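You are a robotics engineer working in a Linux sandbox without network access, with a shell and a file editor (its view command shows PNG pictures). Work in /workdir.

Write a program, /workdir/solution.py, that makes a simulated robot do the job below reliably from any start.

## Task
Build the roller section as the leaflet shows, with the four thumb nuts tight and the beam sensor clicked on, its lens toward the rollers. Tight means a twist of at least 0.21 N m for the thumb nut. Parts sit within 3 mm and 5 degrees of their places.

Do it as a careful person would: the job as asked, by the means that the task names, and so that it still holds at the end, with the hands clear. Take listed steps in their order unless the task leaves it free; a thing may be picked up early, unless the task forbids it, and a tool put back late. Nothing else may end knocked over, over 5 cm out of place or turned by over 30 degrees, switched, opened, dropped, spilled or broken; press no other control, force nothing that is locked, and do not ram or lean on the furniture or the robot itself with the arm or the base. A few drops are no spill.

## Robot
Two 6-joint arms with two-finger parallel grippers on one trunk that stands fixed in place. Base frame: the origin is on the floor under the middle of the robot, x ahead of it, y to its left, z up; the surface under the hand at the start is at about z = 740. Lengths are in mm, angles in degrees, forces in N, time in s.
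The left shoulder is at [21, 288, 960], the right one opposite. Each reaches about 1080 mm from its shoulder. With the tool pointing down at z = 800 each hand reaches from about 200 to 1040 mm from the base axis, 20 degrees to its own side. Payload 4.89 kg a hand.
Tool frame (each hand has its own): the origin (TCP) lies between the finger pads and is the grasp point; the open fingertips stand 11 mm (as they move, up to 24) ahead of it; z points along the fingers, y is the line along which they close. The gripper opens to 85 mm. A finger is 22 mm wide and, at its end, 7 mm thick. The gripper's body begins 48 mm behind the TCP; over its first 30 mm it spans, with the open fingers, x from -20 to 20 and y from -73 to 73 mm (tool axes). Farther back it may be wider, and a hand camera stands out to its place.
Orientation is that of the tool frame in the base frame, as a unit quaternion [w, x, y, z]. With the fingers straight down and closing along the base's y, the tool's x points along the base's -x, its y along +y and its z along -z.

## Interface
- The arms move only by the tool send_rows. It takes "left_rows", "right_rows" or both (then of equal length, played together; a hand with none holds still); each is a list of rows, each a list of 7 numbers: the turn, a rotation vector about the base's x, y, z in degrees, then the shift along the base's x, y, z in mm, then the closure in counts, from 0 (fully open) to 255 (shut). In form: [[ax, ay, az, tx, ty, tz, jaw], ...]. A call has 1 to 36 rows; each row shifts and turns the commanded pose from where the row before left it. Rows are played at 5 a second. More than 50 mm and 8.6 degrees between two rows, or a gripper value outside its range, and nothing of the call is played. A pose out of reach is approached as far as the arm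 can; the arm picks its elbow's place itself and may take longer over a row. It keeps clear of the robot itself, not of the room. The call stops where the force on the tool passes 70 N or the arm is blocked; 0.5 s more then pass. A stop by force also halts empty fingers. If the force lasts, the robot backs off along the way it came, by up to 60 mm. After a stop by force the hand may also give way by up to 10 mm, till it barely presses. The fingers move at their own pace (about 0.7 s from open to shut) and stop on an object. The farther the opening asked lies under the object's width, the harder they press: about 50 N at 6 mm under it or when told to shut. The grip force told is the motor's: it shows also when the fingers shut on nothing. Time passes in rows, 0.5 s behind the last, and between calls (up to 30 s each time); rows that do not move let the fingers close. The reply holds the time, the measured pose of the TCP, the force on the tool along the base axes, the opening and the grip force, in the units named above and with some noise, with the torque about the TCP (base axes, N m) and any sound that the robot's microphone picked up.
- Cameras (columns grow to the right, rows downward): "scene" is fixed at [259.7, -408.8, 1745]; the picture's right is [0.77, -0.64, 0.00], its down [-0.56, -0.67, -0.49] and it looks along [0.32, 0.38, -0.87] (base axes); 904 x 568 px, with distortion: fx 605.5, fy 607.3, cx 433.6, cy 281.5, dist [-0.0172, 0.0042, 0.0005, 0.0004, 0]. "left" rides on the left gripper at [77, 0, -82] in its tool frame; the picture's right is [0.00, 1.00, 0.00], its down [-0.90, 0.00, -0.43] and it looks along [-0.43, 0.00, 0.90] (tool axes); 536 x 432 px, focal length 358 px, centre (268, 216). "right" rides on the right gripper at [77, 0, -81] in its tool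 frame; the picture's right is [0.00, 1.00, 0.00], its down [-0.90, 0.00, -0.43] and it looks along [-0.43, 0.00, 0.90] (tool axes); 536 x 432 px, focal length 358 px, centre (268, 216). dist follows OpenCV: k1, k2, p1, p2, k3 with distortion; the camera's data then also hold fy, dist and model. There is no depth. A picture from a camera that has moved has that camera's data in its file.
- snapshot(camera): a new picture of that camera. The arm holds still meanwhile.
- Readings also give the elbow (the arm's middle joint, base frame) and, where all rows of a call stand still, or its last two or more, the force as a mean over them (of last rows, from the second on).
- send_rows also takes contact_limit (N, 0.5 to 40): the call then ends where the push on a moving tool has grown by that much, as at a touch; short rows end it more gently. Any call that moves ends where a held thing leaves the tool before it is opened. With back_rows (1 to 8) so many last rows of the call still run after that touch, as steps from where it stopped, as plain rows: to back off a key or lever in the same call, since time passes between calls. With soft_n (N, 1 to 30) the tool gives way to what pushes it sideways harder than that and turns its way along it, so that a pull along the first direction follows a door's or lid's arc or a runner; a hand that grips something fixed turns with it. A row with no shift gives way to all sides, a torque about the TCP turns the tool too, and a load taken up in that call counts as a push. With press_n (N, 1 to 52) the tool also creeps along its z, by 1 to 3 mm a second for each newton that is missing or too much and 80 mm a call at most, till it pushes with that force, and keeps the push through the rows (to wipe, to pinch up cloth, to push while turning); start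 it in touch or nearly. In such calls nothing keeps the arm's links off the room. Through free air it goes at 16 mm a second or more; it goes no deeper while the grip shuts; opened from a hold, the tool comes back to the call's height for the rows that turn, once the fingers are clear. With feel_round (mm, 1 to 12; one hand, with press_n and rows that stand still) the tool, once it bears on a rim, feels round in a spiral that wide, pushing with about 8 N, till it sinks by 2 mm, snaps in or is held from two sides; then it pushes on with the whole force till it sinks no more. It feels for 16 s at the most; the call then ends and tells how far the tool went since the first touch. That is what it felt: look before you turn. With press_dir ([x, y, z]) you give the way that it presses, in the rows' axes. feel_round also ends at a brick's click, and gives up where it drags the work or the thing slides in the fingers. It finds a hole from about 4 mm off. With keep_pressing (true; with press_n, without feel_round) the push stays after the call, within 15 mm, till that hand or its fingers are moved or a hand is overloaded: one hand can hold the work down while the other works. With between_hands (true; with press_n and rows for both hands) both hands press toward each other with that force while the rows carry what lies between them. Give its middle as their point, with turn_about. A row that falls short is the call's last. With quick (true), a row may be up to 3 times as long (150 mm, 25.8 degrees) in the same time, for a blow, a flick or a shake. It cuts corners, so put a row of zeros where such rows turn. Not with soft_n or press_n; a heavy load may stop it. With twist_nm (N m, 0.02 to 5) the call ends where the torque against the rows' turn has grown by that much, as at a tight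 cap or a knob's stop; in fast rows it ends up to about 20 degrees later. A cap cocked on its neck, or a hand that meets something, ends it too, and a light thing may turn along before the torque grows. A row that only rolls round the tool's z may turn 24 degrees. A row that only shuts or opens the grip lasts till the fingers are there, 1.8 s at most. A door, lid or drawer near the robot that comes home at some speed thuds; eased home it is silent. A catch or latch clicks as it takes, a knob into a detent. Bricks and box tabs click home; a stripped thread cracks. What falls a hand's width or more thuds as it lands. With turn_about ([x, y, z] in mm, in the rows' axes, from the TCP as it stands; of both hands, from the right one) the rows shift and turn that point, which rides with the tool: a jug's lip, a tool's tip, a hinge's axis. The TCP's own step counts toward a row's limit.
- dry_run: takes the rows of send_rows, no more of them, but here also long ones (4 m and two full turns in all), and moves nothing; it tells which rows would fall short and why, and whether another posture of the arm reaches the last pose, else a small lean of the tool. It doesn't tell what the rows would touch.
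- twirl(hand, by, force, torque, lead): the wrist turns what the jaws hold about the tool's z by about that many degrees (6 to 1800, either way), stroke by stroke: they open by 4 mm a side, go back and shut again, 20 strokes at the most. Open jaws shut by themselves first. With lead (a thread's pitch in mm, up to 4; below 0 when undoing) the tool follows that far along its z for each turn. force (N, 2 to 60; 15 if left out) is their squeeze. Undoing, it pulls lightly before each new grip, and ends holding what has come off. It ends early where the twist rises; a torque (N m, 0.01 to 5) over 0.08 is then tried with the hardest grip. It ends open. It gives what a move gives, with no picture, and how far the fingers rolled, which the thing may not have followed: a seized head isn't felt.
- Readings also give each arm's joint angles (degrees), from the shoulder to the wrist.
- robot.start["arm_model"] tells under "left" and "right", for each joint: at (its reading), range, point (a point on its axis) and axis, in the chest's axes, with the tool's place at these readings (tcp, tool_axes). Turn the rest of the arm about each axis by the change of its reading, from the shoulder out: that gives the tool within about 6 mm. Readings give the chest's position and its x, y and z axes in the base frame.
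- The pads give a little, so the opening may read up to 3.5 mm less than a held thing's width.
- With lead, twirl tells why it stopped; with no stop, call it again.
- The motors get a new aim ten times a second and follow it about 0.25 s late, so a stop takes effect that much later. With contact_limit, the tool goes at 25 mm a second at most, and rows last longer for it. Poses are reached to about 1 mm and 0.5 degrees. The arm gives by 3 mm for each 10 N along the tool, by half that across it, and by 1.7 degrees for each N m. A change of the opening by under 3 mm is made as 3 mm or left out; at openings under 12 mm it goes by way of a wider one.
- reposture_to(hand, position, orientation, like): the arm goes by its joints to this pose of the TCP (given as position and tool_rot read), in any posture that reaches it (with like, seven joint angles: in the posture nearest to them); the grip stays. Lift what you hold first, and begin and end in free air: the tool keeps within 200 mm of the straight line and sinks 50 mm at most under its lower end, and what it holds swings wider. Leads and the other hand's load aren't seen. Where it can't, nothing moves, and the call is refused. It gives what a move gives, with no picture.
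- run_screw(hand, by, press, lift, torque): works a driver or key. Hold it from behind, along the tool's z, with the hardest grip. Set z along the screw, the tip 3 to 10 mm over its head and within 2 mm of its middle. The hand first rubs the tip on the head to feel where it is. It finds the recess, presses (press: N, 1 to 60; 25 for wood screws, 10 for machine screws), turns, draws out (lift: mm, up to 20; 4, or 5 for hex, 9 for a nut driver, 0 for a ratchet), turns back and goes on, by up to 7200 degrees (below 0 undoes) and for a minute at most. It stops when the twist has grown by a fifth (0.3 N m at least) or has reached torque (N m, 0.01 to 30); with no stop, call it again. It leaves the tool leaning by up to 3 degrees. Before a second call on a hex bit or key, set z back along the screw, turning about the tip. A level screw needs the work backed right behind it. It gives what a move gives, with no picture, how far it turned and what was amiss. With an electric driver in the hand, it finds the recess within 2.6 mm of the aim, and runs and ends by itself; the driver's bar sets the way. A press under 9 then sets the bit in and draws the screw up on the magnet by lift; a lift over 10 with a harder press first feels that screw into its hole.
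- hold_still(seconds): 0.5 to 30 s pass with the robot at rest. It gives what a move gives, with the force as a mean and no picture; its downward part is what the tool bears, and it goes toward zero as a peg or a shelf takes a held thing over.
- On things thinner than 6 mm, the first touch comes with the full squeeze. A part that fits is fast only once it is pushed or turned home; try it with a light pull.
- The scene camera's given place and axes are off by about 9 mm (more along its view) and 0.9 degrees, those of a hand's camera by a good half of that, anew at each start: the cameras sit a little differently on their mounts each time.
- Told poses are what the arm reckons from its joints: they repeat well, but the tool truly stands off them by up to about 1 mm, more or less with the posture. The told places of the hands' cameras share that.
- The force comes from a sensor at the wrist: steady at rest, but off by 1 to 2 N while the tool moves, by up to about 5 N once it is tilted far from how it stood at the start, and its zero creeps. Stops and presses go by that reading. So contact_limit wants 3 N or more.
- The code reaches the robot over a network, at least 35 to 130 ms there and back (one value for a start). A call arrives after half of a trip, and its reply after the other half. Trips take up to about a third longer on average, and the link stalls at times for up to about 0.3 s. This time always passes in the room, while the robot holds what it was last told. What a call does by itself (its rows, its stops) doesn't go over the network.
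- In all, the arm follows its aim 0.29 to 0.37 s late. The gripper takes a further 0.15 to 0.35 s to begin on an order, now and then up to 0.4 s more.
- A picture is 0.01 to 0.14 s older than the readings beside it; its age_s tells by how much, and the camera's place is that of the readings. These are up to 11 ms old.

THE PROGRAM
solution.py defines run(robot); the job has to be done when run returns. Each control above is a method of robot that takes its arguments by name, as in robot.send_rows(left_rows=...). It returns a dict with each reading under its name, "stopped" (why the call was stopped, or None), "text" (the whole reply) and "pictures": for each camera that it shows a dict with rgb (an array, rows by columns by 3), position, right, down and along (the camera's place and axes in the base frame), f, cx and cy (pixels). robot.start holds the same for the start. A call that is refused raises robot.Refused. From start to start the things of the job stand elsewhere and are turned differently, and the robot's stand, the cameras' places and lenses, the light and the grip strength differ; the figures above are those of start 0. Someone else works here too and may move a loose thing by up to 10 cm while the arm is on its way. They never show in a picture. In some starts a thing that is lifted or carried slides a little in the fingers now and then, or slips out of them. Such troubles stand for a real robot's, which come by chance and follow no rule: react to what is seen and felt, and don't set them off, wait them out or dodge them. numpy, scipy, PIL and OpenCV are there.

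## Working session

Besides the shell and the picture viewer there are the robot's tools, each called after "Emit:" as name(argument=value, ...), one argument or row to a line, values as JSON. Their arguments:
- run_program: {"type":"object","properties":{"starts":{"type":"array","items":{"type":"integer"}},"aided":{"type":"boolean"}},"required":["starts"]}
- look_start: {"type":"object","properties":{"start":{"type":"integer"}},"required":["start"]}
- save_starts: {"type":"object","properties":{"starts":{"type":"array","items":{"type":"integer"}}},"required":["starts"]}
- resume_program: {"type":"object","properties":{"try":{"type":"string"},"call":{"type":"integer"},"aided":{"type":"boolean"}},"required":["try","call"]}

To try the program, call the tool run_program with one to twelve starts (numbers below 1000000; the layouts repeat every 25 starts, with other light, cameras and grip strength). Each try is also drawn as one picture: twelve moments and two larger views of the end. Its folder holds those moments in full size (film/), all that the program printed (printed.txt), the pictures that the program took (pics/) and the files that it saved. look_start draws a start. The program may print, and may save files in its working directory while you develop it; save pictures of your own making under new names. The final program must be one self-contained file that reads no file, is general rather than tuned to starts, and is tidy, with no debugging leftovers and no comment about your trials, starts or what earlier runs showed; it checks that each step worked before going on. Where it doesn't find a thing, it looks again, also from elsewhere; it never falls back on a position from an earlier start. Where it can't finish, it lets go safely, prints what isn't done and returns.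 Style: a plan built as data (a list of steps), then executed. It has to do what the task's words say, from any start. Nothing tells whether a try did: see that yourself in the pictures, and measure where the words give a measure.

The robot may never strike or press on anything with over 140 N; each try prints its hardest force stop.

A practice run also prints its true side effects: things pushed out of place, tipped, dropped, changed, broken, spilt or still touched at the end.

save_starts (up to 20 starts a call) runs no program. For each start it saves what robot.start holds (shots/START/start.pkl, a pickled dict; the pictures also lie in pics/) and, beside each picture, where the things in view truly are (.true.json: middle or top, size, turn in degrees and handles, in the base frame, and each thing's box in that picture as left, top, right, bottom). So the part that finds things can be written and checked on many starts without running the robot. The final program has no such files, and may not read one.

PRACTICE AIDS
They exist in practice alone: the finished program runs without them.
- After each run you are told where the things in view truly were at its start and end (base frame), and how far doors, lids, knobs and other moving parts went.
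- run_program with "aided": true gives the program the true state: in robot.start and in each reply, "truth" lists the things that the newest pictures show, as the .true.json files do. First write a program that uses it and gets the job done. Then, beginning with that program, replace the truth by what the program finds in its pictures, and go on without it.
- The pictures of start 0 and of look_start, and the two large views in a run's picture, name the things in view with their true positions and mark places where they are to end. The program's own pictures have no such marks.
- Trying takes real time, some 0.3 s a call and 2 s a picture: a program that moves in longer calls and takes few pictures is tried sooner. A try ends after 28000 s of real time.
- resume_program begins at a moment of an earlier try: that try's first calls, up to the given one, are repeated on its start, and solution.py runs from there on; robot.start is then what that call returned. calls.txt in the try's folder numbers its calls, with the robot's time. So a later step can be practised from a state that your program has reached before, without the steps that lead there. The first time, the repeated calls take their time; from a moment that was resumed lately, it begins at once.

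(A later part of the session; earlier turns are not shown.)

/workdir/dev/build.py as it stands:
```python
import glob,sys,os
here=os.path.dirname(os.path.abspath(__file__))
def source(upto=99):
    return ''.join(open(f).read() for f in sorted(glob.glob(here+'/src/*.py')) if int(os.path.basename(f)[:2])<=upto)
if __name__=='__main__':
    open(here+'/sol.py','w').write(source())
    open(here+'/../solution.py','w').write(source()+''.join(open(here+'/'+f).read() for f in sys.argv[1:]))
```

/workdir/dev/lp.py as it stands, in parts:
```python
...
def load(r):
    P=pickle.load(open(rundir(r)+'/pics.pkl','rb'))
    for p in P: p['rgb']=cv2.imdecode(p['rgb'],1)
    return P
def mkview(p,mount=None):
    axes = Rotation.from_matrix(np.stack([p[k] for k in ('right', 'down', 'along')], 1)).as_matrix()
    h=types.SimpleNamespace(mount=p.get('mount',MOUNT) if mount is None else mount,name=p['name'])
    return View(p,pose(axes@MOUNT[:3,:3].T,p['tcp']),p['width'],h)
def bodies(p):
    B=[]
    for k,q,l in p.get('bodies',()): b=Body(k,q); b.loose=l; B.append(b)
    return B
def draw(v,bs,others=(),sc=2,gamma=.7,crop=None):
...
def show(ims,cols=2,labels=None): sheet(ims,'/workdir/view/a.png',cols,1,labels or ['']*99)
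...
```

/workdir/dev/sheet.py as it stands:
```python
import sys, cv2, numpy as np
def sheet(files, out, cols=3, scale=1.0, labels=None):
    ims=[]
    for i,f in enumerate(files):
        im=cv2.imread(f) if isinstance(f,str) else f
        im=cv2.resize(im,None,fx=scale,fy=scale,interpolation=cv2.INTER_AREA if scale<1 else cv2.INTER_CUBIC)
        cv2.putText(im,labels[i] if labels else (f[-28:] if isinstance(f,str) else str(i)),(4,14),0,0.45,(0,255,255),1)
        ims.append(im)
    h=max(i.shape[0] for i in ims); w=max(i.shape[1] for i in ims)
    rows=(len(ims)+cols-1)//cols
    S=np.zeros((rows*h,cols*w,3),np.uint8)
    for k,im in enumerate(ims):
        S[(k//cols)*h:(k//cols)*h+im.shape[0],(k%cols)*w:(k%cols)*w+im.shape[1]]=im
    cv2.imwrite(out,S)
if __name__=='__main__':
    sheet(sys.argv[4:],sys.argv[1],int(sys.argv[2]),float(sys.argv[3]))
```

```bash
cd /workdir/dev; cat dbg.py; cat lg; cat x17.py; python3 build.py dbg.py; python3 lint.py | grep -v unused
```

```text
import pickle,time,traceback
np.set_printoptions(precision=2, suppress=True, linewidth=200)
LOG=open('log.txt','w'); PICS=[]; NCALL=[0]; CELL=[]
def say(*a): print(*a,file=LOG,flush=True)
_call=Link.call
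def call(self,control,**k):
    r=_call(self,control,**k); NCALL[0]+=1
    if control=='snapshot':
        h=k['camera']; p=dict(r['pictures'][h]); p['name']=h; p['truth']=r.get('truth'); p['rgb']=cv2.imencode('.jpg',p['rgb'],[1,96,cv2.IMWRITE_JPEG_SAMPLING_FACTOR,cv2.IMWRITE_JPEG_SAMPLING_FACTOR_444])[1]
        p['tcp']=np.array(self.readings[h+'_position']); p['width']=self.readings[h+'_grip_width']
        if CELL and CELL[0].frame: p['bodies']=[(b.kind,b.pose,b.loose) for b in CELL[0].bodies]; p['mount']=CELL[0].hands[h=='right'].mount
        say('  #%d snap'%NCALL[0],len(PICS),h); PICS.append(p)
    else:
        h=k.get('hand') or ('left' if 'left_rows' in k else 'right')
        rows=k.get(h+'_rows'); o={a:b for a,b in k.items() if not a.endswith('_rows') and a not in('hand','turn_about')}
        extra=[l[:200] for l in r['text'].split('\n') if not l.startswith(('left','right','chest','time_s','joints allow'))]
        say('  #%d'%NCALL[0],h[0],len(rows or ()),np.array(rows)[:,:6].sum(0).round(1) if rows else '',o or '','->',r[h+'_position'],'t',r['time_s'],'F',r[h+'_contact_force'],'T',r[h+'_ft_torque'],'w',r[h+'_grip_width'],*extra)
    return r
Link.call=call
def wrap(name,before=None,after=None):
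    f=globals()[name]
    def g(*a,**k):
        s=before(*a,**k) if before else None
        try: r=f(*a,**k)
        except Trouble as t: say('!',name,t); raise
        finally:
            if after: after(s,locals().get('r'),*a,**k)
        return r
    globals()[name]=g
def gd(g): return '%d/%d'%(-(g.tool@shift(z=20))[0,3],round(math.degrees(math.atan2(g.tool[0,2],-g.tool[2,2]))))
def _c(cell,m,seat=None):
    t=m.part.pose@m.pick.twin@m.grasp.tool
    say('MOVE #%d t%.0f'%(NCALL[0],cell.hands[0].link.readings['time_s']),m.part.kind,m.part.at.round(),'->',m.goal[:3,3].round(),'seat' if seat else 'STAGE',m.hand.name,gd(m.grasp),'roll%.0f cost%.0f pk%.1f o%d pl%.1f o%d'%(math.degrees(math.asin(t[2,1])),m.cost,m.pick.cost,m.pick.opening,m.place.cost,m.place.opening))
wrap('carry',_c)
wrap('sight',lambda c,p,v:p.pose,lambda s,r,c,p,v:say(' sight',offset(s,p.pose),'%.2f'%p.trust))
_bel=belief; BEL=[]
def belief(*a,**k): r=_bel(*a,**k); BEL.append(r); return r
wrap('sight_in_hand',None,lambda s,r,m,v,h:say(' inhand',offset(inverse(m.grasp.tool),r),'%.2f'%m.part.trust))
wrap('sight_frame',lambda c,v,p:c.frame.pose,lambda s,r,c,v,p:say(' frame',offset(s,c.frame.pose),r))
_lw=Hand.lower
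def lower(h,*a,**k): f=h.load; r=_lw(h,*a,**k); say(' lower %.1f'%r,h.load-f); return r
Hand.lower=lower
wrap('draw_back',lambda *a:say(' MISS'))
_wg=Hand.wiggle
def wiggle(h,r,s=0): _wg(h,r,s); say(' wiggle',r,s,h.load)
Hand.wiggle=wiggle
wrap('turn_once',lambda s,a:NCALL[0],lambda n,r,s,a:r and (r[1] or NCALL[0]-n>4) and say(' turn',np.array(r),NCALL[0]-n))
wrap('lies_there',None,lambda s,r,c,p,v:say(' lies',len(v),r,'%.2f'%p.trust))
wrap('best_stroke',None,lambda s,r,*a:r and say(' stroke #%d'%NCALL[0],r.hand.name,gd(r.grasp),r.span,'%.1f'%r.cost))
wrap('orient',lambda b,v:b.pose,lambda s,r,b,v:say(' orient',len(v),offset(s,b.pose)[3:],'%.2f'%lens_evidence(b.pose,v)))
_set=Hand.settle
def settle(self,*a): n=NCALL[0]; r=_set(self,*a); say(' settle %.2f in %d'%(r,NCALL[0]-n)); return r
Hand.settle=settle
_fa=Cell.find_all
def find_all(self,v,l):
    r=_fa(self,v,l); say('FOUND #%d'%NCALL[0],len(v),'short',r,'frame',self.frame.at,round(heading(self.frame.pose[:3,0]),2),'low',[(b.kind[:5],round(b.trust,2)) for b in self.others if b.trust<.45 and b.loose]); return r
Cell.find_all=find_all
_ci=Cell.__init__
def ci(self,r): _ci(self,r); CELL.append(self)
Cell.__init__=ci
STATES={}; RESUME=None
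_bp=build_plan
def build_plan():
    plan=_bp()
    return plan[RESUME['i']:] if RESUME else plan
_fp=fit_part
def fit_part(cell,step,rest):
    i=[s.title for s in _bp()].index(step.title)
    STATES[NCALL[0]]=pickle.dumps(dict(i=i,n=NCALL[0],frame=cell.frame.pose,others=[(b.kind,b.pose,b.loose,cell.seats.get(b)) for b in cell.others],top=cell.top,hands=[(h.mount,h.jaw) for h in cell.hands],model=cell.hands[0].link.robot.start['arm_model']))
    say('STEP #%d'%NCALL[0],step.title); return _fp(cell,step,rest)
_sv=Cell.survey
def survey(c):
    if RESUME and c.frame is None:
        c.frame=Body('frame',RESUME['frame']); c.top=RESUME['top']; NCALL[0]=RESUME['n']
        for k,q,l,s in RESUME['others']:
            b=Body(k,q); b.loose=l; c.others.append(b)
            if s is not None: c.seats[b]=s
        for h,(m,j) in zip(c.hands,RESUME['hands']): h.mount,h.jaw=m,j
    else: _sv(c)
Cell.survey=survey
_run=run
def run(robot):
    t=time.time()
    if RESUME: robot.start.setdefault('arm_model',RESUME['model'])
    try: _run(robot)
    except Exception: say(traceback.format_exc()); print(traceback.format_exc()[-400:])
    finally:
        say('END real %.0f cpu %.0f'%(time.time()-t,time.process_time()),time.ctime(t),'MB',__import__('resource').getrusage(0).ru_maxrss//1024); pickle.dump(PICS,open('pics.pkl','wb')); pickle.dump(STATES,open('states.pkl','wb'))
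#!/bin/bash
# lg RUN [from-pattern] : the short log
d=$(ls -d /workdir/runs/$1* | head -1); if [ -n "$2" ]; then awk "/$2/{p=1} p" $d/log.txt; else cat $d/log.txt; fi | grep -v '^  #' | cut -c1-190

# drop experiment
import random
def fake_drop(cell,move,goal):
    hand=move.hand; rows=[]
    _go=hand.go
    def go(*goals,**k): rows.extend(hand.rows_through(goals))
    hand.go=go; cell.travel(hand,goal,move.part); del hand.go
    n=min(len(rows)-2,random.choice([0,1,2,3,4,5,6,7,8,10,12,14]))
    R=[[*map(float,r),255] for r in rows[:n+3]]
    for r in R[max(0,n-1):]: r[6]=int(255*(1-(move.grasp.width+6)/85.3))
    hand.jaw=R[-1][6]
    hand.link.call('send_rows',**{hand.name+'_rows':R}); return n
def _run(robot):
    cell=Cell(robot); cell.survey(); random.seed(int(cell.frame.at[0]*10))
    plan=[s for s in _bp() if s.action is fit_part]
    nseat=random.choice([0,3,8])
    rollers=plan[:8]; rest=plan[8:]; random.shuffle(rest)
    todo=[(s,False) for s in rollers[:nseat]]+[(s,True) for s in rollers[nseat:nseat+3]]+[(s,True) for s in rest]
    for step,drop in todo:
        try:
            if not drop: fit_part(cell,step,[]); continue
            parts=[p for p in cell.loose(step.kind) if not any(o.loose and o.at[2]>p.at[2]+4 and np.linalg.norm(o.at-p.at)<120 and o.kind.endswith('roller') and p.kind=='keeper bar' for o in cell.others)]
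            if not parts: continue
            goal=cell.frame.pose@step.seat
            move=cell.planner().first_move(parts,goal)
            if not move or move.pick.cost>8 or not take(cell,move): continue
            hand=move.hand
            n=fake_drop(cell,move,moved(move.goal@move.place.twin@move.grasp.tool,ENTRIES[step.kind].hover*Z))
            at=hand.tool[:3,3].copy(); cell.others.remove(move.part); hand.rise(60)
            i0=len(PICS); cell.look_at(np.r_[(hand.tool@inverse(move.grasp.tool))[:2,3],TABLE+20],(-70,0,70),300)
            say('DROP',step.kind,'row',n,'at',at,'from',move.part.at.round(),'pics',i0,len(PICS))
        except Trouble as t:
            say('! skip',t)
            for h in cell.hands: get_clear(h)
    say('SWEEP',len(PICS)); cell.sweep(FAR_LOOKS); cell.sweep(NEAR_LOOKS)
attr? part sum 518
long lines 15 of 1909
```

```bash
cd /workdir/dev; cat f1.py; cat f2.py; cat lp.py; cat ed.py; cat ee.sh
```

```text
from lp import *
import time
def data(r):
    P=load(r); n=int([l for l in open(rundir(r)+'/log.txt') if l.startswith('SWEEP')][0].split()[1])
    T=[]
    for p in P[n:]:
        for t in p['truth'] or ():
            if t['name'] in PARTS and not any(t['name']==u['name'] and np.linalg.norm(np.subtract(t['centre'],u['centre']))<4 for u in T): T.append(t)
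    B=bodies(P[-1]); return [mkview(p) for p in P[n:]],[B[0]]+[b for b in B[1:] if not b.loose and b.kind in PARTS],T
def tilt(b): return math.degrees(math.acos(np.clip(b.pose[2,2],-1,1))) if not b.kind.endswith('roller') else math.degrees(math.asin(b.pose[2,0]))
def centre(b): return apply(b.pose,(b.shape.low+b.shape.high)/2)
def err(b,T):
    c=[t for t in T if t['name']==b.kind and np.linalg.norm(t['centre']-centre(b))<40]
    return min(('%.0fmm t%d'%(np.linalg.norm(t['centre']-centre(b)),t['tilt']) for t in c),key=lambda s:float(s.split('m')[0])) if c else '?'
def ortho(V,level=TABLE+15,cell=1.0):
    size=tuple(int(n) for n in (BENCH[1]-BENCH[0])[::-1]/cell); tb=np.array([[0,cell,BENCH[0,0]],[cell,0,BENCH[0,1]],[0,0,level],[0,0,1]])
    tot=np.zeros((size[1],size[0],3),np.float32); w=np.zeros((size[1],size[0]),np.float32)
    for v in V:
        H=np.array([[v.f,0,v.centre[0]],[0,v.f,v.centre[1]],[0,0,1]])@inverse(v.camera)[:3]@tb
        s=cv2.warpPerspective(v.steepness()**4,H,size,flags=17); tot+=s[...,None]*cv2.warpPerspective(v.smooth/v.bench_colour*(200,180,150),H,size,flags=17); w+=s
    return (tot/(w[...,None]+1e-12)).clip(0,255).astype(np.uint8)[:,:,::-1].copy()
def overlay(V,B,marks=()):
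    im=ortho(V)
    for b in B:
        if b.loose:
            for s in b.shape.solids: cv2.polylines(im,[cv2.convexHull(((apply(b.pose,s.corners)[:,:2]-BENCH[0])[:,::-1]).astype(np.int32))],True,(255,0,255) if b in marks else (0,200,0),1)
    return im[60:720,130:1400]
if __name__=='__main__':
    ims=[]
    for r in sys.argv[1].split(','):
        V,known,T=data('028_start'+r); t0=time.time(); miss=lambda k:SEARCH[k].count-sum(b.kind==k for b in known)
        for k in SEARCH:
            if miss(k): known+=find(V,k,miss(k),known)
        print('==',r,'%.0fs'%(time.time()-t0),'; '.join('%s %.2f %s'%(b.kind[:5],b.trust,err(b,T)) for b in known if b.loose and (b.trust<SURE or err(b,T)[0] not in '012' or not err(b,T).endswith('t0') and not b.kind.endswith('roller'))))
        new=[]
        for k in PARTS:
            while miss(k):
                t0=time.time(); b=find_fallen(V,k,known)
                print('  ',k,b and (b.at.round(),'tilt %.0f'%tilt(b),'%.2f'%b.trust,err(b,T)),'%.0fs'%(time.time()-t0),flush=True)
                if not b or b.trust<.33: break
                known.append(b); new.append(b)
        cv2.imwrite('/workdir/view/o%s.png'%r,overlay(V,known,new))
from f1 import *
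ims=[]
for r in ('6','11'):
    V,known,T=data('028_start'+r)
    c=chart(V,'thumb nut',TABLE+13,1.5); im=cv2.cvtColor((c*255).clip(0,255).astype(np.uint8),cv2.COLOR_GRAY2BGR)
    for i,p in enumerate(itertools.islice(spot(V,'thumb nut',known),14)):
        q=((p[:2,3]-BENCH[0])/1.5)[::-1].astype(int); b=best_stance('thumb nut',p,V,known); cv2.putText(im,'%d:%.2f'%(i,b.trust),tuple(q+(10,-8)),0,.4,(0,255,255)); cv2.circle(im,tuple(q),9,(0,0,255))
    ims.append(cv2.resize(im[20:480,50:980],None,fx=1.4,fy=1.4))
cv2.imwrite('/workdir/view/a.png',np.vstack(ims))
"""offline helpers for debug runs: load pics.pkl, rebuild views, overlay"""
import sys,pickle,types,glob
sys.path.insert(0,'/workdir/dev')
from build import source
exec(source())
from sheet import sheet
np.set_printoptions(precision=2, suppress=True, linewidth=200)
def rundir(r): return r if '/' in r else sorted(glob.glob('/workdir/runs/%s*'%r))[0]
def load(r):
    P=pickle.load(open(rundir(r)+'/pics.pkl','rb'))
    for p in P: p['rgb']=cv2.imdecode(p['rgb'],1)
    return P
def mkview(p,mount=None):
    axes = Rotation.from_matrix(np.stack([p[k] for k in ('right', 'down', 'along')], 1)).as_matrix()
    h=types.SimpleNamespace(mount=p.get('mount',MOUNT) if mount is None else mount,name=p['name'])
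    return View(p,pose(axes@MOUNT[:3,:3].T,p['tcp']),p['width'],h)
def bodies(p):
    B=[]
    for k,q,l in p.get('bodies',()): b=Body(k,q); b.loose=l; B.append(b)
    return B
def draw(v,bs,others=(),sc=2,gamma=.7,crop=None):
    im=((v.rgb[:,:,::-1]/255.)**gamma*255).astype(np.uint8)
    im=cv2.resize(im,None,fx=sc,fy=sc,interpolation=cv2.INTER_CUBIC)
    for b,col in zip(bs,itertools.cycle([(0,0,255),(0,255,0),(255,0,255),(0,255,255)])):
        e=Edges(v,b,[o for o in others if o is not b])
        for p in e.pixels: cv2.circle(im,tuple(((p+.5)*sc*16-8).astype(int)),14,col,-1,cv2.LINE_AA,4)
    if crop is not None:
        x,y,h=crop; im=cv2.copyMakeBorder(im,900,900,900,900,0)[int((y-h)*sc)+900:int((y-h)*sc)+900+int(2*h*sc),int((x-h)*sc)+900:int((x-h)*sc)+900+int(2*h*sc)]
    return im
def show(ims,cols=2,labels=None): sheet(ims,'/workdir/view/a.png',cols,1,labels or ['']*99)
if __name__=='__main__':
    P=load(sys.argv[1]); I=eval(sys.argv[2]); sc=float(sys.argv[4]) if len(sys.argv)>4 else .7
    show([cv2.resize(((P[i]['rgb'][:,:,::-1]/255)**.75*255).astype(np.uint8),None,fx=sc,fy=sc,interpolation=cv2.INTER_AREA if sc<1 else cv2.INTER_CUBIC) for i in I],int(sys.argv[3]) if len(sys.argv)>3 else 3,[str(i) for i in I])
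def sub(f,a,b,n=1):
    import glob
    f=glob.glob('/workdir/dev/src/%s*'%f)[0] if f.isdigit() else f
    s=open(f).read(); assert s.count(a)>=1,(f,a); assert n==0 or s.count(a)==1,('many',a); open(f,'w').write(s.replace(a,b))
def between(f,a,b,new):
    """replace from the start of a up to (not including) b"""
    import glob
    f=glob.glob('/workdir/dev/src/%s*'%f)[0] if f.isdigit() else f
    s=open(f).read(); i=s.index(a); j=s.index(b,i+1) if b else len(s); open(f,'w').write(s[:i]+new+s[j:])
export OMP_NUM_THREADS=1 OPENBLAS_NUM_THREADS=1; python3 e5.py "range(13)" > /tmp/a.txt & python3 e5.py "range(13,25)" > /tmp/b.txt; wait; cat /tmp/a.txt /tmp/b.txt
```

Emit:
run_program(
  starts=[2,5,6,8,9,11,12,13],
  aided=true,
)

```text
start 2: the program ran to its end; ended at 1422 s after 717 calls; force stops 0; side effects: none; picture: runs/029_start2/film.png
truly, at the start (base frame, mm): roller frame middle [765.0, 85.0, 787.0], turned -90.0 degrees; lane roller middle [917.0, 432.0, 752.0], turned 100.0 degrees; lane roller middle [711.0, 531.0, 752.0], turned 170.0 degrees; lane roller middle [855.0, 395.0, 764.0], turned -88.0 degrees; lane roller middle [639.0, 104.0, 759.0], turned -87.0 degrees; lane roller middle [811.0, -224.0, 764.0], turned -94.0 degrees; brake roller middle [867.0, -228.0, 764.0], turned -94.0 degrees; lane roller middle [1011.0, -230.0, 752.0], turned -116.0 degrees; lane roller middle [755.0, -220.0, 764.0], turned -94.0 degrees; keeper bar middle [628.0, 282.0, 744.0], turned -89.0 degrees; guide rail middle [560.0, 270.0, 754.0], turned 100.0 degrees; keeper bar middle [623.0, -175.0, 744.0], turned -91.0 degrees; guide rail middle [535.0, -67.0, 754.0], turned 81.0 degrees; end stop middle [976.0, 77.0, 768.0], turned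 175.0 degrees; thumb nut middle [557.0, 558.0, 748.0], turned 17.0 degrees; thumb nut middle [574.0, 471.0, 748.0], turned -63.0 degrees
truly, at the end (base frame, mm): roller frame middle [765.0, 85.0, 787.0], turned -90.0 degrees; lane roller middle [766.0, 232.0, 776.0], turned -1.0 degrees; lane roller middle [765.0, 106.0, 776.0], turned 180.0 degrees; lane roller middle [765.0, 190.0, 776.0], turned 179.0 degrees; lane roller middle [765.0, 148.0, 776.0], turned 0.0 degrees; lane roller middle [764.0, -20.0, 776.0], turned 180.0 degrees; brake roller middle [765.0, 22.0, 776.0], turned 179.0 degrees; lane roller middle [764.0, -61.0, 776.0], turned 180.0 degrees; lane roller middle [765.0, 64.0, 776.0], turned 0.0 degrees; keeper bar middle [850.0, 84.0, 790.0], turned -90.0 degrees; guide rail middle [849.0, 85.0, 808.0], turned 90.0 degrees; keeper bar middle [681.0, 86.0, 790.0], turned -90.0 degrees; guide rail middle [680.0, 86.0, 808.0], turned 90.0 degrees; end stop middle [763.0, -89.0, 784.0], turned -90.0 degrees; thumb nut middle [681.0, 212.0, 830.0], turned -49.0 degrees; thumb nut middle [850.0, 211.0, 830.0], turned -88.0 degrees
lane roller in slot 4: the right hand was stopped on its way: stopped in row 5 (right hand): the held thing left the tool; the commanded pose is now the measured one
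near keeper bar: the keeper bar is not between the fingers
far guide rail: the fingers do not get round the guide rail
end stop: the end stop is not between the fingers
The roller section is built.

start 5: the program ran to its end; ended at 604 s after 260 calls; force stops 0; side effects: rs guide1 is still touched; picture: runs/029_start5/film.png
truly, at the start (base frame, mm): roller frame middle [788.0, 68.0, 787.0], turned -88.0 degrees; lane roller middle [859.0, 407.0, 764.0], turned -96.0 degrees; lane roller middle [915.0, 401.0, 764.0], turned -96.0 degrees; lane roller middle [1040.0, 462.0, 755.0], turned 8.0 degrees; lane roller middle [581.0, 390.0, 752.0], turned 92.0 degrees; lane roller middle [764.0, -281.0, 764.0], turned -93.0 degrees; brake roller middle [630.0, -367.0, 752.0], turned -99.0 degrees; lane roller middle [876.0, -287.0, 764.0], turned -93.0 degrees; lane roller middle [575.0, -88.0, 752.0], turned -92.0 degrees; keeper bar middle [631.0, 238.0, 744.0], turned -91.0 degrees; guide rail middle [556.0, 289.0, 754.0], turned -90.0 degrees; keeper bar middle [627.0, -102.0, 744.0], turned -86.0 degrees; guide rail middle [555.0, -74.0, 754.0], turned -92.0 degrees; end stop middle [937.0, -222.0, 768.0], turned 4.0 degrees; thumb nut middle [619.0, 542.0, 748.0], turned 141.0 degrees; thumb nut middle [741.0, 554.0, 748.0], turned 78.0 degrees
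truly, at the end (base frame, mm): roller frame middle [788.0, 68.0, 787.0], turned -88.0 degrees; lane roller middle [784.0, 173.0, 776.0], turned -178.0 degrees; lane roller middle [784.0, 215.0, 776.0], turned -178.0 degrees; lane roller middle [789.0, 47.0, 776.0], turned 2.0 degrees; lane roller middle [791.0, -37.0, 776.0], turned 2.0 degrees; lane roller middle [786.0, 131.0, 776.0], turned -178.0 degrees; brake roller middle [790.0, 5.0, 776.0], turned -178.0 degrees; lane roller middle [788.0, 89.0, 776.0], turned -178.0 degrees; lane roller middle [793.0, -79.0, 776.0], turned -178.0 degrees; keeper bar middle [873.0, 70.0, 790.0], turned -88.0 degrees; guide rail middle [873.0, 71.0, 808.0], turned 92.0 degrees; keeper bar middle [704.0, 65.0, 790.0], turned -88.0 degrees; guide rail middle [674.0, 127.0, 859.0], turned 91.0 degrees; thumb nut middle [619.0, 542.0, 748.0], turned 141.0 degrees; thumb nut middle [741.0, 554.0, 748.0], turned 78.0 degrees; beam sensor middle [951.0, 241.0, 751.0], turned 158.0 degrees
nd',offset(inverse(m.grasp.tool),r),'%.2f'%m.part.trust))
                                                             ~~~~~~^^^^^^^^^^^^^^^^^^^^^^^^^
  File "solution.py", line 60, in offset
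    between = inverse(start) @ end
              ~~~~~~~~~~~~~~~^~~~~
ValueError: matmul: Input operand 1 does not have enough dimensions (has 0, gufunc core with signature (n?,k),(k,m?)->(n?,m?) requires 1)

start 6: the program ran to its end; ended at 1305 s after 704 calls; force stops 0; side effects: none; picture: runs/029_start6/film.png
truly, at the start (base frame, mm): roller frame middle [791.0, 38.0, 787.0], turned -84.0 degrees; lane roller middle [747.0, 345.0, 764.0], turned -90.0 degrees; lane roller middle [803.0, 345.0, 764.0], turned -90.0 degrees; lane roller middle [918.0, 377.0, 752.0], turned 80.0 degrees; lane roller middle [707.0, 487.0, 752.0], turned -179.0 degrees; lane roller middle [624.0, -425.0, 752.0], turned -11.0 degrees; brake roller middle [747.0, -296.0, 764.0], turned 90.0 degrees; lane roller middle [859.0, -295.0, 764.0], turned -90.0 degrees; lane roller middle [644.0, -266.0, 760.0], turned 83.0 degrees; keeper bar middle [531.0, 87.0, 744.0], turned -88.0 degrees; guide rail middle [590.0, 219.0, 754.0], turned -94.0 degrees; keeper bar middle [639.0, -218.0, 744.0], turned -89.0 degrees; guide rail middle [569.0, -168.0, 754.0], turned -91.0 degrees; end stop middle [962.0, 34.0, 768.0], turned 3.0 degrees; thumb nut middle [602.0, 429.0, 748.0], turned -141.0 degrees; thumb nut middle [626.0, 544.0, 748.0], turned 74.0 degrees
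truly, at the end (base frame, mm): roller frame middle [791.0, 38.0, 787.0], turned -84.0 degrees; lane roller middle [780.0, 143.0, 776.0], turned -174.0 degrees; lane roller middle [776.0, 184.0, 776.0], turned -174.0 degrees; lane roller middle [785.0, 101.0, 776.0], turned 6.0 degrees; lane roller middle [789.0, 60.0, 776.0], turned -174.0 degrees; lane roller middle [807.0, -108.0, 776.0], turned 6.0 degrees; brake roller middle [797.0, -25.0, 776.0], turned -174.0 degrees; lane roller middle [803.0, -66.0, 776.0], turned 6.0 degrees; guide rail middle [875.0, 47.0, 808.0], turned -84.0 degrees; keeper bar middle [707.0, 29.0, 790.0], turned -84.0 degrees; guide rail middle [707.0, 29.0, 808.0], turned -84.0 degrees; end stop middle [962.0, 34.0, 768.0], turned 3.0 degrees; thumb nut middle [602.0, 429.0, 748.0], turned -141.0 degrees; thumb nut middle [626.0, 544.0, 748.0], turned 74.0 degrees; thumb nut middle [861.0, 172.0, 830.0], turned -83.0 degrees; beam sensor middle [964.0, 212.0, 751.0], turned -108.0 degrees
far guide rail: the left hand was stopped on its way: stopped in row 8 (left hand): the held thing left the tool; the commanded pose is now the measured one
near left thumb nut: no loose thumb nut is to be seen
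near left thumb nut: no loose thumb nut is to be seen
near left thumb nut: the thumb nut is not where it was
near left thumb nut: no loose thumb nut is to be seen
near left thumb nut: no loose thumb nut is to be seen
Not done: near left thumb nut, near left thumb nut tight, near right thumb nut, near right thumb nut tight, end stop, beam sensor

start 8: the program ran to its end; ended at 1260 s after 608 calls; force stops 0; side effects: none; picture: runs/029_start8/film.png
truly, at the start (base frame, mm): roller frame middle [776.0, 39.0, 787.0], turned -91.0 degrees; lane roller middle [747.0, 345.0, 764.0], turned -90.0 degrees; lane roller middle [803.0, 345.0, 764.0], turned -90.0 degrees; lane roller middle [934.0, 356.0, 755.0], turned 6.0 degrees; lane roller middle [737.0, 492.0, 752.0], turned -2.0 degrees; lane roller middle [755.0, -289.0, 764.0], turned -90.0 degrees; brake roller middle [811.0, -289.0, 764.0], turned -90.0 degrees; lane roller middle [980.0, -265.0, 752.0], turned 100.0 degrees; lane roller middle [658.0, -77.0, 752.0], turned -84.0 degrees; keeper bar middle [628.0, 198.0, 744.0], turned 88.0 degrees; guide rail middle [578.0, 190.0, 754.0], turned -90.0 degrees; keeper bar middle [620.0, -201.0, 744.0], turned -91.0 degrees; guide rail middle [570.0, -155.0, 754.0], turned -90.0 degrees; end stop middle [919.0, -44.0, 768.0], turned -2.0 degrees; thumb nut middle [616.0, 414.0, 748.0], turned 20.0 degrees; thumb nut middle [534.0, 169.0, 748.0], turned 167.0 degrees
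truly, at the end (base frame, mm): roller frame middle [776.0, 39.0, 787.0], turned -91.0 degrees; lane roller middle [776.0, 60.0, 776.0], turned 179.0 degrees; lane roller middle [777.0, 102.0, 776.0], turned 179.0 degrees; lane roller middle [778.0, 144.0, 776.0], turned -1.0 degrees; lane roller middle [778.0, 186.0, 776.0], turned -1.0 degrees; lane roller middle [775.0, 18.0, 776.0], turned -1.0 degrees; brake roller middle [774.0, -24.0, 776.0], turned -1.0 degrees; lane roller middle [775.0, -67.0, 776.0], turned 179.0 degrees; lane roller middle [774.0, -108.0, 776.0], turned -1.0 degrees; keeper bar middle [861.0, 37.0, 790.0], turned 89.0 degrees; guide rail middle [861.0, 37.0, 808.0], turned -91.0 degrees; keeper bar middle [691.0, 41.0, 790.0], turned -91.0 degrees; guide rail middle [692.0, 41.0, 808.0], turned -91.0 degrees; end stop middle [774.0, -135.0, 784.0], turned 89.0 degrees; thumb nut middle [694.0, 167.0, 830.0], turned -2.0 degrees; thumb nut middle [863.0, 163.0, 830.0], turned 135.0 degrees
near keeper bar: the right hand was stopped on its way: stopped in row 11 (right hand): the held thing left the tool; the commanded pose is now the measured one
The roller section is built.

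start 9: the program ran to its end; ended at 1235 s after 652 calls; force stops 0; side effects: none; picture: runs/029_start9/film.png
truly, at the start (base frame, mm): roller frame middle [765.0, 34.0, 787.0], turned -91.0 degrees; lane roller middle [960.0, 343.0, 752.0], turned -68.0 degrees; lane roller middle [803.0, 345.0, 764.0], turned -90.0 degrees; lane roller middle [708.0, 350.0, 757.0], turned 119.0 degrees; lane roller middle [762.0, 481.0, 752.0], turned -167.0 degrees; lane roller middle [747.0, -295.0, 764.0], turned -90.0 degrees; brake roller middle [803.0, -295.0, 764.0], turned -90.0 degrees; lane roller middle [859.0, -295.0, 764.0], turned -90.0 degrees; lane roller middle [691.0, -295.0, 764.0], turned -90.0 degrees; keeper bar middle [630.0, 230.0, 744.0], turned -90.0 degrees; guide rail middle [547.0, 198.0, 754.0], turned -86.0 degrees; keeper bar middle [620.0, -145.0, 744.0], turned -92.0 degrees; guide rail middle [549.0, -160.0, 754.0], turned -84.0 degrees; end stop middle [961.0, -207.0, 768.0], turned -17.0 degrees; thumb nut middle [596.0, 491.0, 748.0], turned 148.0 degrees; thumb nut middle [542.0, 439.0, 748.0], turned 31.0 degrees
truly, at the end (base frame, mm): roller frame middle [765.0, 34.0, 787.0], turned -91.0 degrees; lane roller middle [766.0, 55.0, 776.0], turned -1.0 degrees; lane roller middle [768.0, 181.0, 776.0], turned 179.0 degrees; lane roller middle [768.0, 139.0, 776.0], turned 179.0 degrees; lane roller middle [767.0, 97.0, 776.0], turned 179.0 degrees; lane roller middle [766.0, 13.0, 776.0], turned -1.0 degrees; brake roller middle [764.0, -29.0, 776.0], turned -1.0 degrees; lane roller middle [763.0, -113.0, 776.0], turned -1.0 degrees; lane roller middle [763.0, -71.0, 776.0], turned -1.0 degrees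; keeper bar middle [850.0, 32.0, 790.0], turned -91.0 degrees; guide rail middle [849.0, 33.0, 808.0], turned -91.0 degrees; keeper bar middle [680.0, 36.0, 790.0], turned -91.0 degrees; guide rail middle [681.0, 35.0, 808.0], turned -91.0 degrees; end stop middle [961.0, -207.0, 768.0], turned -17.0 degrees; thumb nut middle [683.0, 161.0, 830.0], turned 88.0 degrees; thumb nut middle [852.0, 158.0, 830.0], turned -2.0 degrees
lane roller in slot 4: the lane roller is not between the fingers
near right thumb nut: the right hand was stopped on its way: stopped in row 12 (right hand): the held thing left the tool; the commanded pose is now the measured one
near right thumb nut: no grasp brings a thumb nut to its place
near right thumb nut: no grasp brings a thumb nut to its place
near right thumb nut: no grasp brings a thumb nut to its place
near right thumb nut: no grasp brings a thumb nut to its place
Not done: near right thumb nut, near right thumb nut tight, end stop, beam sensor

start 11: the program ran to its end; ended at 1459 s after 697 calls; force stops 0; side effects: none; picture: runs/029_start11/film.png
truly, at the start (base frame, mm): roller frame middle [852.0, -38.0, 787.0], turned -86.0 degrees; lane roller middle [979.0, 310.0, 752.0], turned -81.0 degrees; lane roller middle [856.0, 279.0, 764.0], turned -93.0 degrees; lane roller middle [912.0, 276.0, 764.0], turned -93.0 degrees; lane roller middle [713.0, 296.0, 752.0], turned 88.0 degrees; lane roller middle [989.0, -402.0, 752.0], turned 72.0 degrees; brake roller middle [797.0, -484.0, 752.0], turned 7.0 degrees; lane roller middle [777.0, -397.0, 757.0], turned 6.0 degrees; lane roller middle [667.0, -210.0, 760.0], turned 88.0 degrees; keeper bar middle [665.0, 174.0, 744.0], turned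 -90.0 degrees; guide rail middle [618.0, 150.0, 754.0], turned -95.0 degrees; keeper bar middle [673.0, -189.0, 744.0], turned -87.0 degrees; guide rail middle [585.0, -231.0, 754.0], turned -91.0 degrees; end stop middle [1027.0, -78.0, 768.0], turned -176.0 degrees; thumb nut middle [630.0, 372.0, 748.0], turned 66.0 degrees; thumb nut middle [662.0, 476.0, 748.0], turned -59.0 degrees
truly, at the end (base frame, mm): roller frame middle [852.0, -38.0, 787.0], turned -86.0 degrees; lane roller middle [859.0, -142.0, 776.0], turned 4.0 degrees; lane roller middle [845.0, 68.0, 776.0], turned -176.0 degrees; lane roller middle [842.0, 109.0, 776.0], turned -176.0 degrees; lane roller middle [862.0, -184.0, 776.0], turned 4.0 degrees; lane roller middle [853.0, -59.0, 776.0], turned 4.0 degrees; brake roller middle [856.0, -100.0, 776.0], turned 4.0 degrees; lane roller middle [851.0, -16.0, 776.0], turned -176.0 degrees; lane roller middle [848.0, 26.0, 776.0], turned 4.0 degrees; keeper bar middle [768.0, -43.0, 790.0], turned 94.0 degrees; guide rail middle [936.0, -33.0, 808.0], turned -86.0 degrees; keeper bar middle [937.0, -31.0, 790.0], turned -86.0 degrees; guide rail middle [768.0, -43.0, 808.0], turned -86.0 degrees; end stop middle [863.0, -211.0, 784.0], turned 94.0 degrees; thumb nut middle [928.0, 94.0, 830.0], turned 0.0 degrees; thumb nut middle [759.0, 83.0, 830.0], turned -81.0 degrees
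The roller section is built.

start 12: the program ran to its end; ended at 1426 s after 719 calls; force stops 0; side effects: none; picture: runs/029_start12/film.png
truly, at the start (base frame, mm): roller frame middle [725.0, 25.0, 787.0], turned -90.0 degrees; lane roller middle [593.0, 293.0, 759.0], turned 15.0 degrees; lane roller middle [753.0, 345.0, 764.0], turned -90.0 degrees; lane roller middle [890.0, 401.0, 755.0], turned 4.0 degrees; lane roller middle [895.0, 147.0, 752.0], turned 87.0 degrees; lane roller middle [697.0, -295.0, 764.0], turned -90.0 degrees; brake roller middle [691.0, -432.0, 752.0], turned 14.0 degrees; lane roller middle [867.0, -370.0, 752.0], turned -81.0 degrees; lane roller middle [611.0, -185.0, 752.0], turned -88.0 degrees; keeper bar middle [531.0, 219.0, 744.0], turned -96.0 degrees; guide rail middle [467.0, 176.0, 754.0], turned 93.0 degrees; keeper bar middle [569.0, -132.0, 744.0], turned -88.0 degrees; guide rail middle [521.0, -141.0, 754.0], turned -86.0 degrees; end stop middle [881.0, -54.0, 768.0], turned 3.0 degrees; thumb nut middle [622.0, 542.0, 748.0], turned -106.0 degrees; thumb nut middle [488.0, 410.0, 748.0], turned -172.0 degrees
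truly, at the end (base frame, mm): roller frame middle [724.0, 25.0, 787.0], turned -90.0 degrees; lane roller middle [725.0, 172.0, 776.0], turned 0.0 degrees; lane roller middle [725.0, 46.0, 776.0], turned -180.0 degrees; lane roller middle [725.0, 88.0, 776.0], turned 0.0 degrees; lane roller middle [725.0, 130.0, 776.0], turned -180.0 degrees; lane roller middle [725.0, 3.0, 776.0], turned -180.0 degrees; brake roller middle [724.0, -39.0, 776.0], turned 0.0 degrees; lane roller middle [724.0, -80.0, 776.0], turned 0.0 degrees; lane roller middle [725.0, -122.0, 776.0], turned -180.0 degrees; keeper bar middle [640.0, 24.0, 790.0], turned -90.0 degrees; guide rail middle [809.0, 24.0, 808.0], turned 90.0 degrees; keeper bar middle [809.0, 25.0, 790.0], turned -90.0 degrees; guide rail middle [640.0, 25.0, 808.0], turned -90.0 degrees; end stop middle [881.0, -54.0, 768.0], turned 3.0 degrees; thumb nut middle [809.0, 151.0, 830.0], turned 177.0 degrees; thumb nut middle [639.0, 151.0, 830.0], turned -68.0 degrees
lane roller in slot 2: the fingers do not get round the lane roller
far left thumb nut: the left hand was stopped on its way: stopped in row 14 (left hand): the held thing left the tool; the commanded pose is now the measured one
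near left thumb nut tight: the nut does not get tight
near left thumb nut tight: the nut is not between the fingers
near left thumb nut tight: the nut does not get tight
near left thumb nut tight: the nut is not between the fingers
near left thumb nut tight: the nut is not between the fingers
Not done: near left thumb nut tight, near right thumb nut, near right thumb nut tight, end stop, beam sensor

start 13: the program ran to its end; ended at 1149 s after 620 calls; force stops 0; side effects: none; picture: runs/029_start13/film.png
truly, at the start (base frame, mm): roller frame middle [714.0, 12.0, 787.0], turned -95.0 degrees; lane roller middle [702.0, 332.0, 764.0], turned -85.0 degrees; lane roller middle [758.0, 337.0, 764.0], turned -85.0 degrees; lane roller middle [814.0, 342.0, 764.0], turned -85.0 degrees; lane roller middle [646.0, 327.0, 764.0], turned -85.0 degrees; lane roller middle [760.0, -291.0, 764.0], turned -90.0 degrees; brake roller middle [816.0, -291.0, 764.0], turned -90.0 degrees; lane roller middle [954.0, -288.0, 752.0], turned -35.0 degrees; lane roller middle [480.0, -238.0, 752.0], turned 90.0 degrees; keeper bar middle [571.0, 203.0, 744.0], turned -89.0 degrees; guide rail middle [512.0, 258.0, 754.0], turned 84.0 degrees; keeper bar middle [578.0, -167.0, 744.0], turned -90.0 degrees; guide rail middle [530.0, -211.0, 754.0], turned -89.0 degrees; end stop middle [890.0, 64.0, 768.0], turned 7.0 degrees; thumb nut middle [480.0, 532.0, 748.0], turned -153.0 degrees; thumb nut middle [586.0, 498.0, 748.0], turned -20.0 degrees
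truly, at the end (base frame, mm): roller frame middle [714.0, 11.0, 787.0], turned -95.0 degrees; lane roller middle [723.0, 116.0, 776.0], turned -5.0 degrees; lane roller middle [716.0, 33.0, 776.0], turned -5.0 degrees; lane roller middle [727.0, 158.0, 776.0], turned -5.0 degrees; lane roller middle [720.0, 75.0, 776.0], turned -5.0 degrees; lane roller middle [712.0, -9.0, 776.0], turned -5.0 degrees; brake roller middle [709.0, -51.0, 776.0], turned -5.0 degrees; lane roller middle [702.0, -135.0, 776.0], turned -5.0 degrees; lane roller middle [705.0, -93.0, 776.0], turned -5.0 degrees; keeper bar middle [630.0, 18.0, 790.0], turned -95.0 degrees; guide rail middle [630.0, 18.0, 808.0], turned -95.0 degrees; keeper bar middle [799.0, 5.0, 790.0], turned -95.0 degrees; guide rail middle [799.0, 4.0, 808.0], turned -95.0 degrees; end stop middle [698.0, -162.0, 784.0], turned 85.0 degrees; thumb nut middle [641.0, 144.0, 830.0], turned 128.0 degrees; thumb nut middle [809.0, 130.0, 830.0], turned -97.0 degrees
near right thumb nut: the fingers do not get round the thumb nut
The roller section is built.
```

```bash
cd /workdir/dev; ./lg 029_start5 | tail -42 | cut -c1-170; echo; ./lg 029_start6 | grep -E 'FOUND|^!|STEP|MOVE.*(rail|nut)' | tail -32 | cut -c1-170
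```

```text
  File "solution.py", line 1594, in sight_in_hand
    raise Trouble(f'the {part.kind} sits askew in the fingers')
<run_path>.Trouble: the guide rail sits askew in the fingers

During handling of the above exception, another exception occurred:

Traceback (most recent call last):
  File "solution.py", line 1996, in run
    try: _run(robot)
         ~~~~^^^^^^^
  File "solution.py", line 1901, in run
    while plan and carry_out(cell, plan[0], plan[1:]):
                   ~~~~~~~~~^^^^^^^^^^^^^^^^^^^^^^^^^
  File "solution.py", line 1892, in carry_out
    step.action(cell, step, coming)
    ~~~~~~~~~~~^^^^^^^^^^^^^^^^^^^^
  File "solution.py", line 1981, in fit_part
    say('STEP #%d'%NCALL[0],step.title); return _fp(cell,step,rest)
                                                ~~~^^^^^^^^^^^^^^^^
  File "solution.py", line 1833, in fit_part
    carry(cell, move, step if move.goal is goal else None)
    ~~~~~^^^^^^^^^^^^^^^^^^^^^^^^^^^^^^^^^^^^^^^^^^^^^^^^^
  File "solution.py", line 1935, in g
    try: r=f(*a,**k)
           ~^^^^^^^^
  File "solution.py", line 1792, in carry
    put(cell, move, step and step.seat)
    ~~~^^^^^^^^^^^^^^^^^^^^^^^^^^^^^^^^
  File "solution.py", line 1636, in put
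    held = sight_in_hand(move, view, held)
  File "solution.py", line 1938, in g
    if after: after(s,locals().get('r'),*a,**k)
              ~~~~~^^^^^^^^^^^^^^^^^^^^^^^^^^^^
  File "solution.py", line 1949, in <lambda>
    wrap('sight_in_hand',None,lambda s,r,m,v,h:say(' inhand',offset(inverse(m.grasp.tool),r),'%.2f'%m.part.trust))
                                                             ~~~~~~^^^^^^^^^^^^^^^^^^^^^^^^^
  File "solution.py", line 60, in offset
    between = inverse(start) @ end
              ~~~~~~~~~~~~~~~^~~~~
ValueError: matmul: Input operand 1 does not have enough dimensions (has 0, gufunc core with signature (n?,k),(k,m?)->(n?,m?) requires 1)

END real 760 cpu 114 Thu Dec 31 05:48:40 2026 MB 254

STEP #150 brake roller in slot 6
STEP #165 far keeper bar
STEP #186 near keeper bar
STEP #207 far guide rail
MOVE #207 t424 guide rail [590. 219. 754.] -> [875.  47. 808.] seat left 53/0 roll0 cost3 pk0.4 o32 pl0.3 o27
! carry the left hand was stopped on its way: stopped in row 8 (left hand): the held thing left the tool; the commanded pose is now the measured one
FOUND #238 10 short ['thumb nut'] frame [790.85  38.35 739.8 ] -83.89 low []
FOUND #276 28 short ['thumb nut'] frame [790.85  38.35 739.8 ] -83.89 low []
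STEP #276 far guide rail
MOVE #276 t532 guide rail [644. 180. 754.] -> [875.  47. 808.] seat left 60/0 roll0 cost3 pk0.4 o32 pl0.3 o27
STEP #298 near guide rail
MOVE #298 t584 guide rail [ 569. -168.  754.] -> [707.  29. 808.] seat right 53/0 roll-0 cost3 pk0.3 o32 pl0.6 o27
STEP #321 far left thumb nut
MOVE #321 t630 thumb nut [ 952. -229.  748.] -> [861. 172. 830.] seat right 0/28 roll0 cost6 pk0.4 o42 pl1.9 o37
STEP #389 far right thumb nut
MOVE #389 t767 thumb nut [ 553. -365.  748.] -> [888. -78. 830.] seat right 0/0 roll0 cost3 pk0.1 o42 pl1.0 o37
STEP #457 near left thumb nut
FOUND #481 10 short ['thumb nut'] frame [791.13  38.41 739.66] -83.93 low []
FOUND #519 28 short ['thumb nut'] frame [791.13  38.41 739.66] -83.93 low []
STEP #519 near left thumb nut
FOUND #541 10 short ['thumb nut'] frame [791.16  38.51 739.58] -83.94 low []
FOUND #579 28 short ['thumb nut'] frame [791.16  38.51 739.58] -83.94 low [('thumb', np.float64(0.38))]
STEP #579 near left thumb nut
MOVE #579 t1091 thumb nut [1077.  682.  748.] -> [694. 155. 829.] seat left 1/35 roll0 cost12 pk4.2 o42 pl1.0 o37
! sight the thumb nut is not where it was
! carry the thumb nut is not where it was
FOUND #605 10 short ['thumb nut'] frame [791.02  38.49 739.53] -83.95 low []
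FOUND #643 28 short ['thumb nut'] frame [791.02  38.49 739.53] -83.95 low []
STEP #643 near left thumb nut
FOUND #665 10 short ['thumb nut'] frame [791.27  38.71 739.48] -83.95 low []
FOUND #703 28 short ['thumb nut'] frame [791.27  38.71 739.48] -83.95 low []
STEP #703 near left thumb nut
```

```bash
cd /workdir/dev; ./lg 029_start12 "STEP.*near left thumb" | head -40| cut -c1-170; echo;  ./lg 029_start9 "STEP.*near right thumb" | head -12| cut -c1-170
```

```text
STEP #445 near left thumb nut
MOVE #445 t880 thumb nut [757. 240. 748.] -> [640. 151. 830.] seat left 0/0 roll-0 cost2 pk1.3 o42 pl0.1 o37
 sight [ 0.85  0.5   0.01  0.   -0.    1.17] 0.44
 settle 0.42 in 0
 lower 0.3 [ 0.1  -0.04]
 inhand [ 0.37  0.02 -0.35 -0.    0.    0.  ] 0.86
 frame [ 0.12  0.55 -0.02  0.01 -0.01  0.04] 0.7870293855667114
 settle 0.10 in 1
 lower -3.1 [ 0.4 -0. ]
 lies 1 True 0.45
 stroke #461 left 0/0 270.0 1.6
 lower 0.3 [0.   0.05]
 orient 10 [0. 0. 0.] 0.91
FOUND #556 10 short [] frame [724.03  24.37 739.96] -90.11 low []
 stroke #556 left 0/0 270.0 3.0
 lower 0.3 [0.1  0.01]
! turn_once the nut is not between the fingers
 lower 97.2 [-3.9   0.01]
 orient 10 [0. 0. 0.] 0.91
FOUND #585 10 short [] frame [723.9   24.28 740.11] -90.11 low []
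 stroke #585 left 0/0 270.0 3.0
 lower 0.3 [ 0.2  -0.06]
 orient 10 [0. 0. 0.] 0.91
FOUND #681 10 short [] frame [723.85  24.34 740.03] -90.11 low []
 stroke #681 left 0/0 270.0 3.0
 lower -0.6 [ 0.9  -0.02]
! turn_once the nut is not between the fingers
 lower 97.4 [-16.5    0.25]
 orient 10 [0. 0. 0.] 0.91
FOUND #710 10 short [] frame [723.83  24.28 740.04] -90.08 low []
 stroke #710 left 0/0 270.0 3.0
 lower -0.2 [ 0.8  -0.02]
! turn_once the nut is not between the fingers
 lower 97.9 [-6.4  0. ]
END real 2060 cpu 70 Thu Dec 31 05:48:41 2026 MB 263

STEP #477 near right thumb nut
MOVE #477 t951 thumb nut [ 773. -455.  748.] -> [679. -91. 830.] seat right 0/0 roll-0 cost1 pk0.0 o42 pl0.1 o37
 sight [-1.11 -0.45  0.02 -0.    0.   -4.73] 0.81
 settle 0.13 in 0
 lower -0.3 [-0.8   0.08]
! carry the right hand was stopped on its way: stopped in row 12 (right hand): the held thing left the tool; the commanded pose is now the measured one
 orient 10 [180.   0.  -0.] 0.00
FOUND #509 10 short [] frame [765.5   34.   739.89] -91.03 low [('thumb', np.float64(0.43))]
STEP #509 near right thumb nut
 orient 10 [180.   0.  -0.] 0.00
FOUND #531 10 short ['thumb nut'] frame [765.65  34.17 739.81] -91.06 low []
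 orient 28 [180.   0.   0.] 0.00
```

```bash
cd /workdir/dev; ./lg 029_start5 | grep -B12 -m1 Traceback | cut -c1-170; grep -B14 -m1 'askew' ../runs/029_start5/log.txt | cut -c1-220 | tail -8; ./lg 029_start6 | grep FOUND | head -3; python3 - <<'E'
from lp import *
P=load('029_start6'); T=[]
for i,p in enumerate(P):
    for t in p['truth'] or ():
        if t['name']=='thumb nut' and not any(np.linalg.norm(np.subtract(t['centre'],u))<4 for u in T): T.append(t['centre']); print(i,t['centre'],t['tilt'])
for i in (20,len(P)-1): print([(k,q[:3,3].round(),l) for k,q,l in P[i]['bodies'] if 'nut' in k])
P=load('029_start5'); print(len(P)); p=P[-1]; print([(t['name'],t['centre'],t['yaw'],t['tilt']) for t in p['truth'] if 'rail' in t['name']],p['tcp'])
v=mkview(p); show([draw(v,[b for b in bodies(p) if b.kind=='guide rail'],sc=1.5),draw(mkview(P[-2]),[],sc=1.5)])
E
```

```text
 lower -0.4 [-0.4  -0.01]
 wiggle 2.0 6 [-0.8   0.06]
 wiggle 1.6 6 [-0.8   0.01]
 wiggle 1.2 6 [-0.4   0.02]
 lower 0.4 [5.9  0.05]
 lies 1 True 1.00
STEP #250 near guide rail
MOVE #250 t584 guide rail [ 690. -530.  754.] -> [703.  65. 808.] seat right 53/0 roll0 cost4 pk0.1 o32 pl0.7 o27
 sight [ 0.84  0.09  0.   -0.   -0.   -0.24] 0.83
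 settle 0.64 in 0
 lower 0.0 [ 0.2  -0.01]
! sight_in_hand the guide rail sits askew in the fingers
Traceback (most recent call last):
! sight_in_hand the guide rail sits askew in the fingers
FOUND #36 16 short [] frame [790.92  38.43 740.  ] -83.9 low []
FOUND #238 10 short ['thumb nut'] frame [790.85  38.35 739.8 ] -83.89 low []
FOUND #276 28 short ['thumb nut'] frame [790.85  38.35 739.8 ] -83.89 low []
0 [602.0, 429.0, 748.0] 0
0 [626.0, 544.0, 748.0] 0
[('thumb nut', array([ 553., -365.,  748.]), True), ('thumb nut', array([ 952., -229.,  748.]), True), ('thumb nut', array([602., 429., 748.]), True), ('thumb nut', array([626., 544., 748.]), True)]
[('thumb nut', array([862., 173., 830.]), False), ('thumb nut', array([888., -78., 830.]), False)]
55
[('guide rail', [873.0, 71.0, 808.0], 92.0, 0), ('guide rail', [674.0, 127.0, 859.0], 91.0, 1)] [677.2  11.1 882.1]
```

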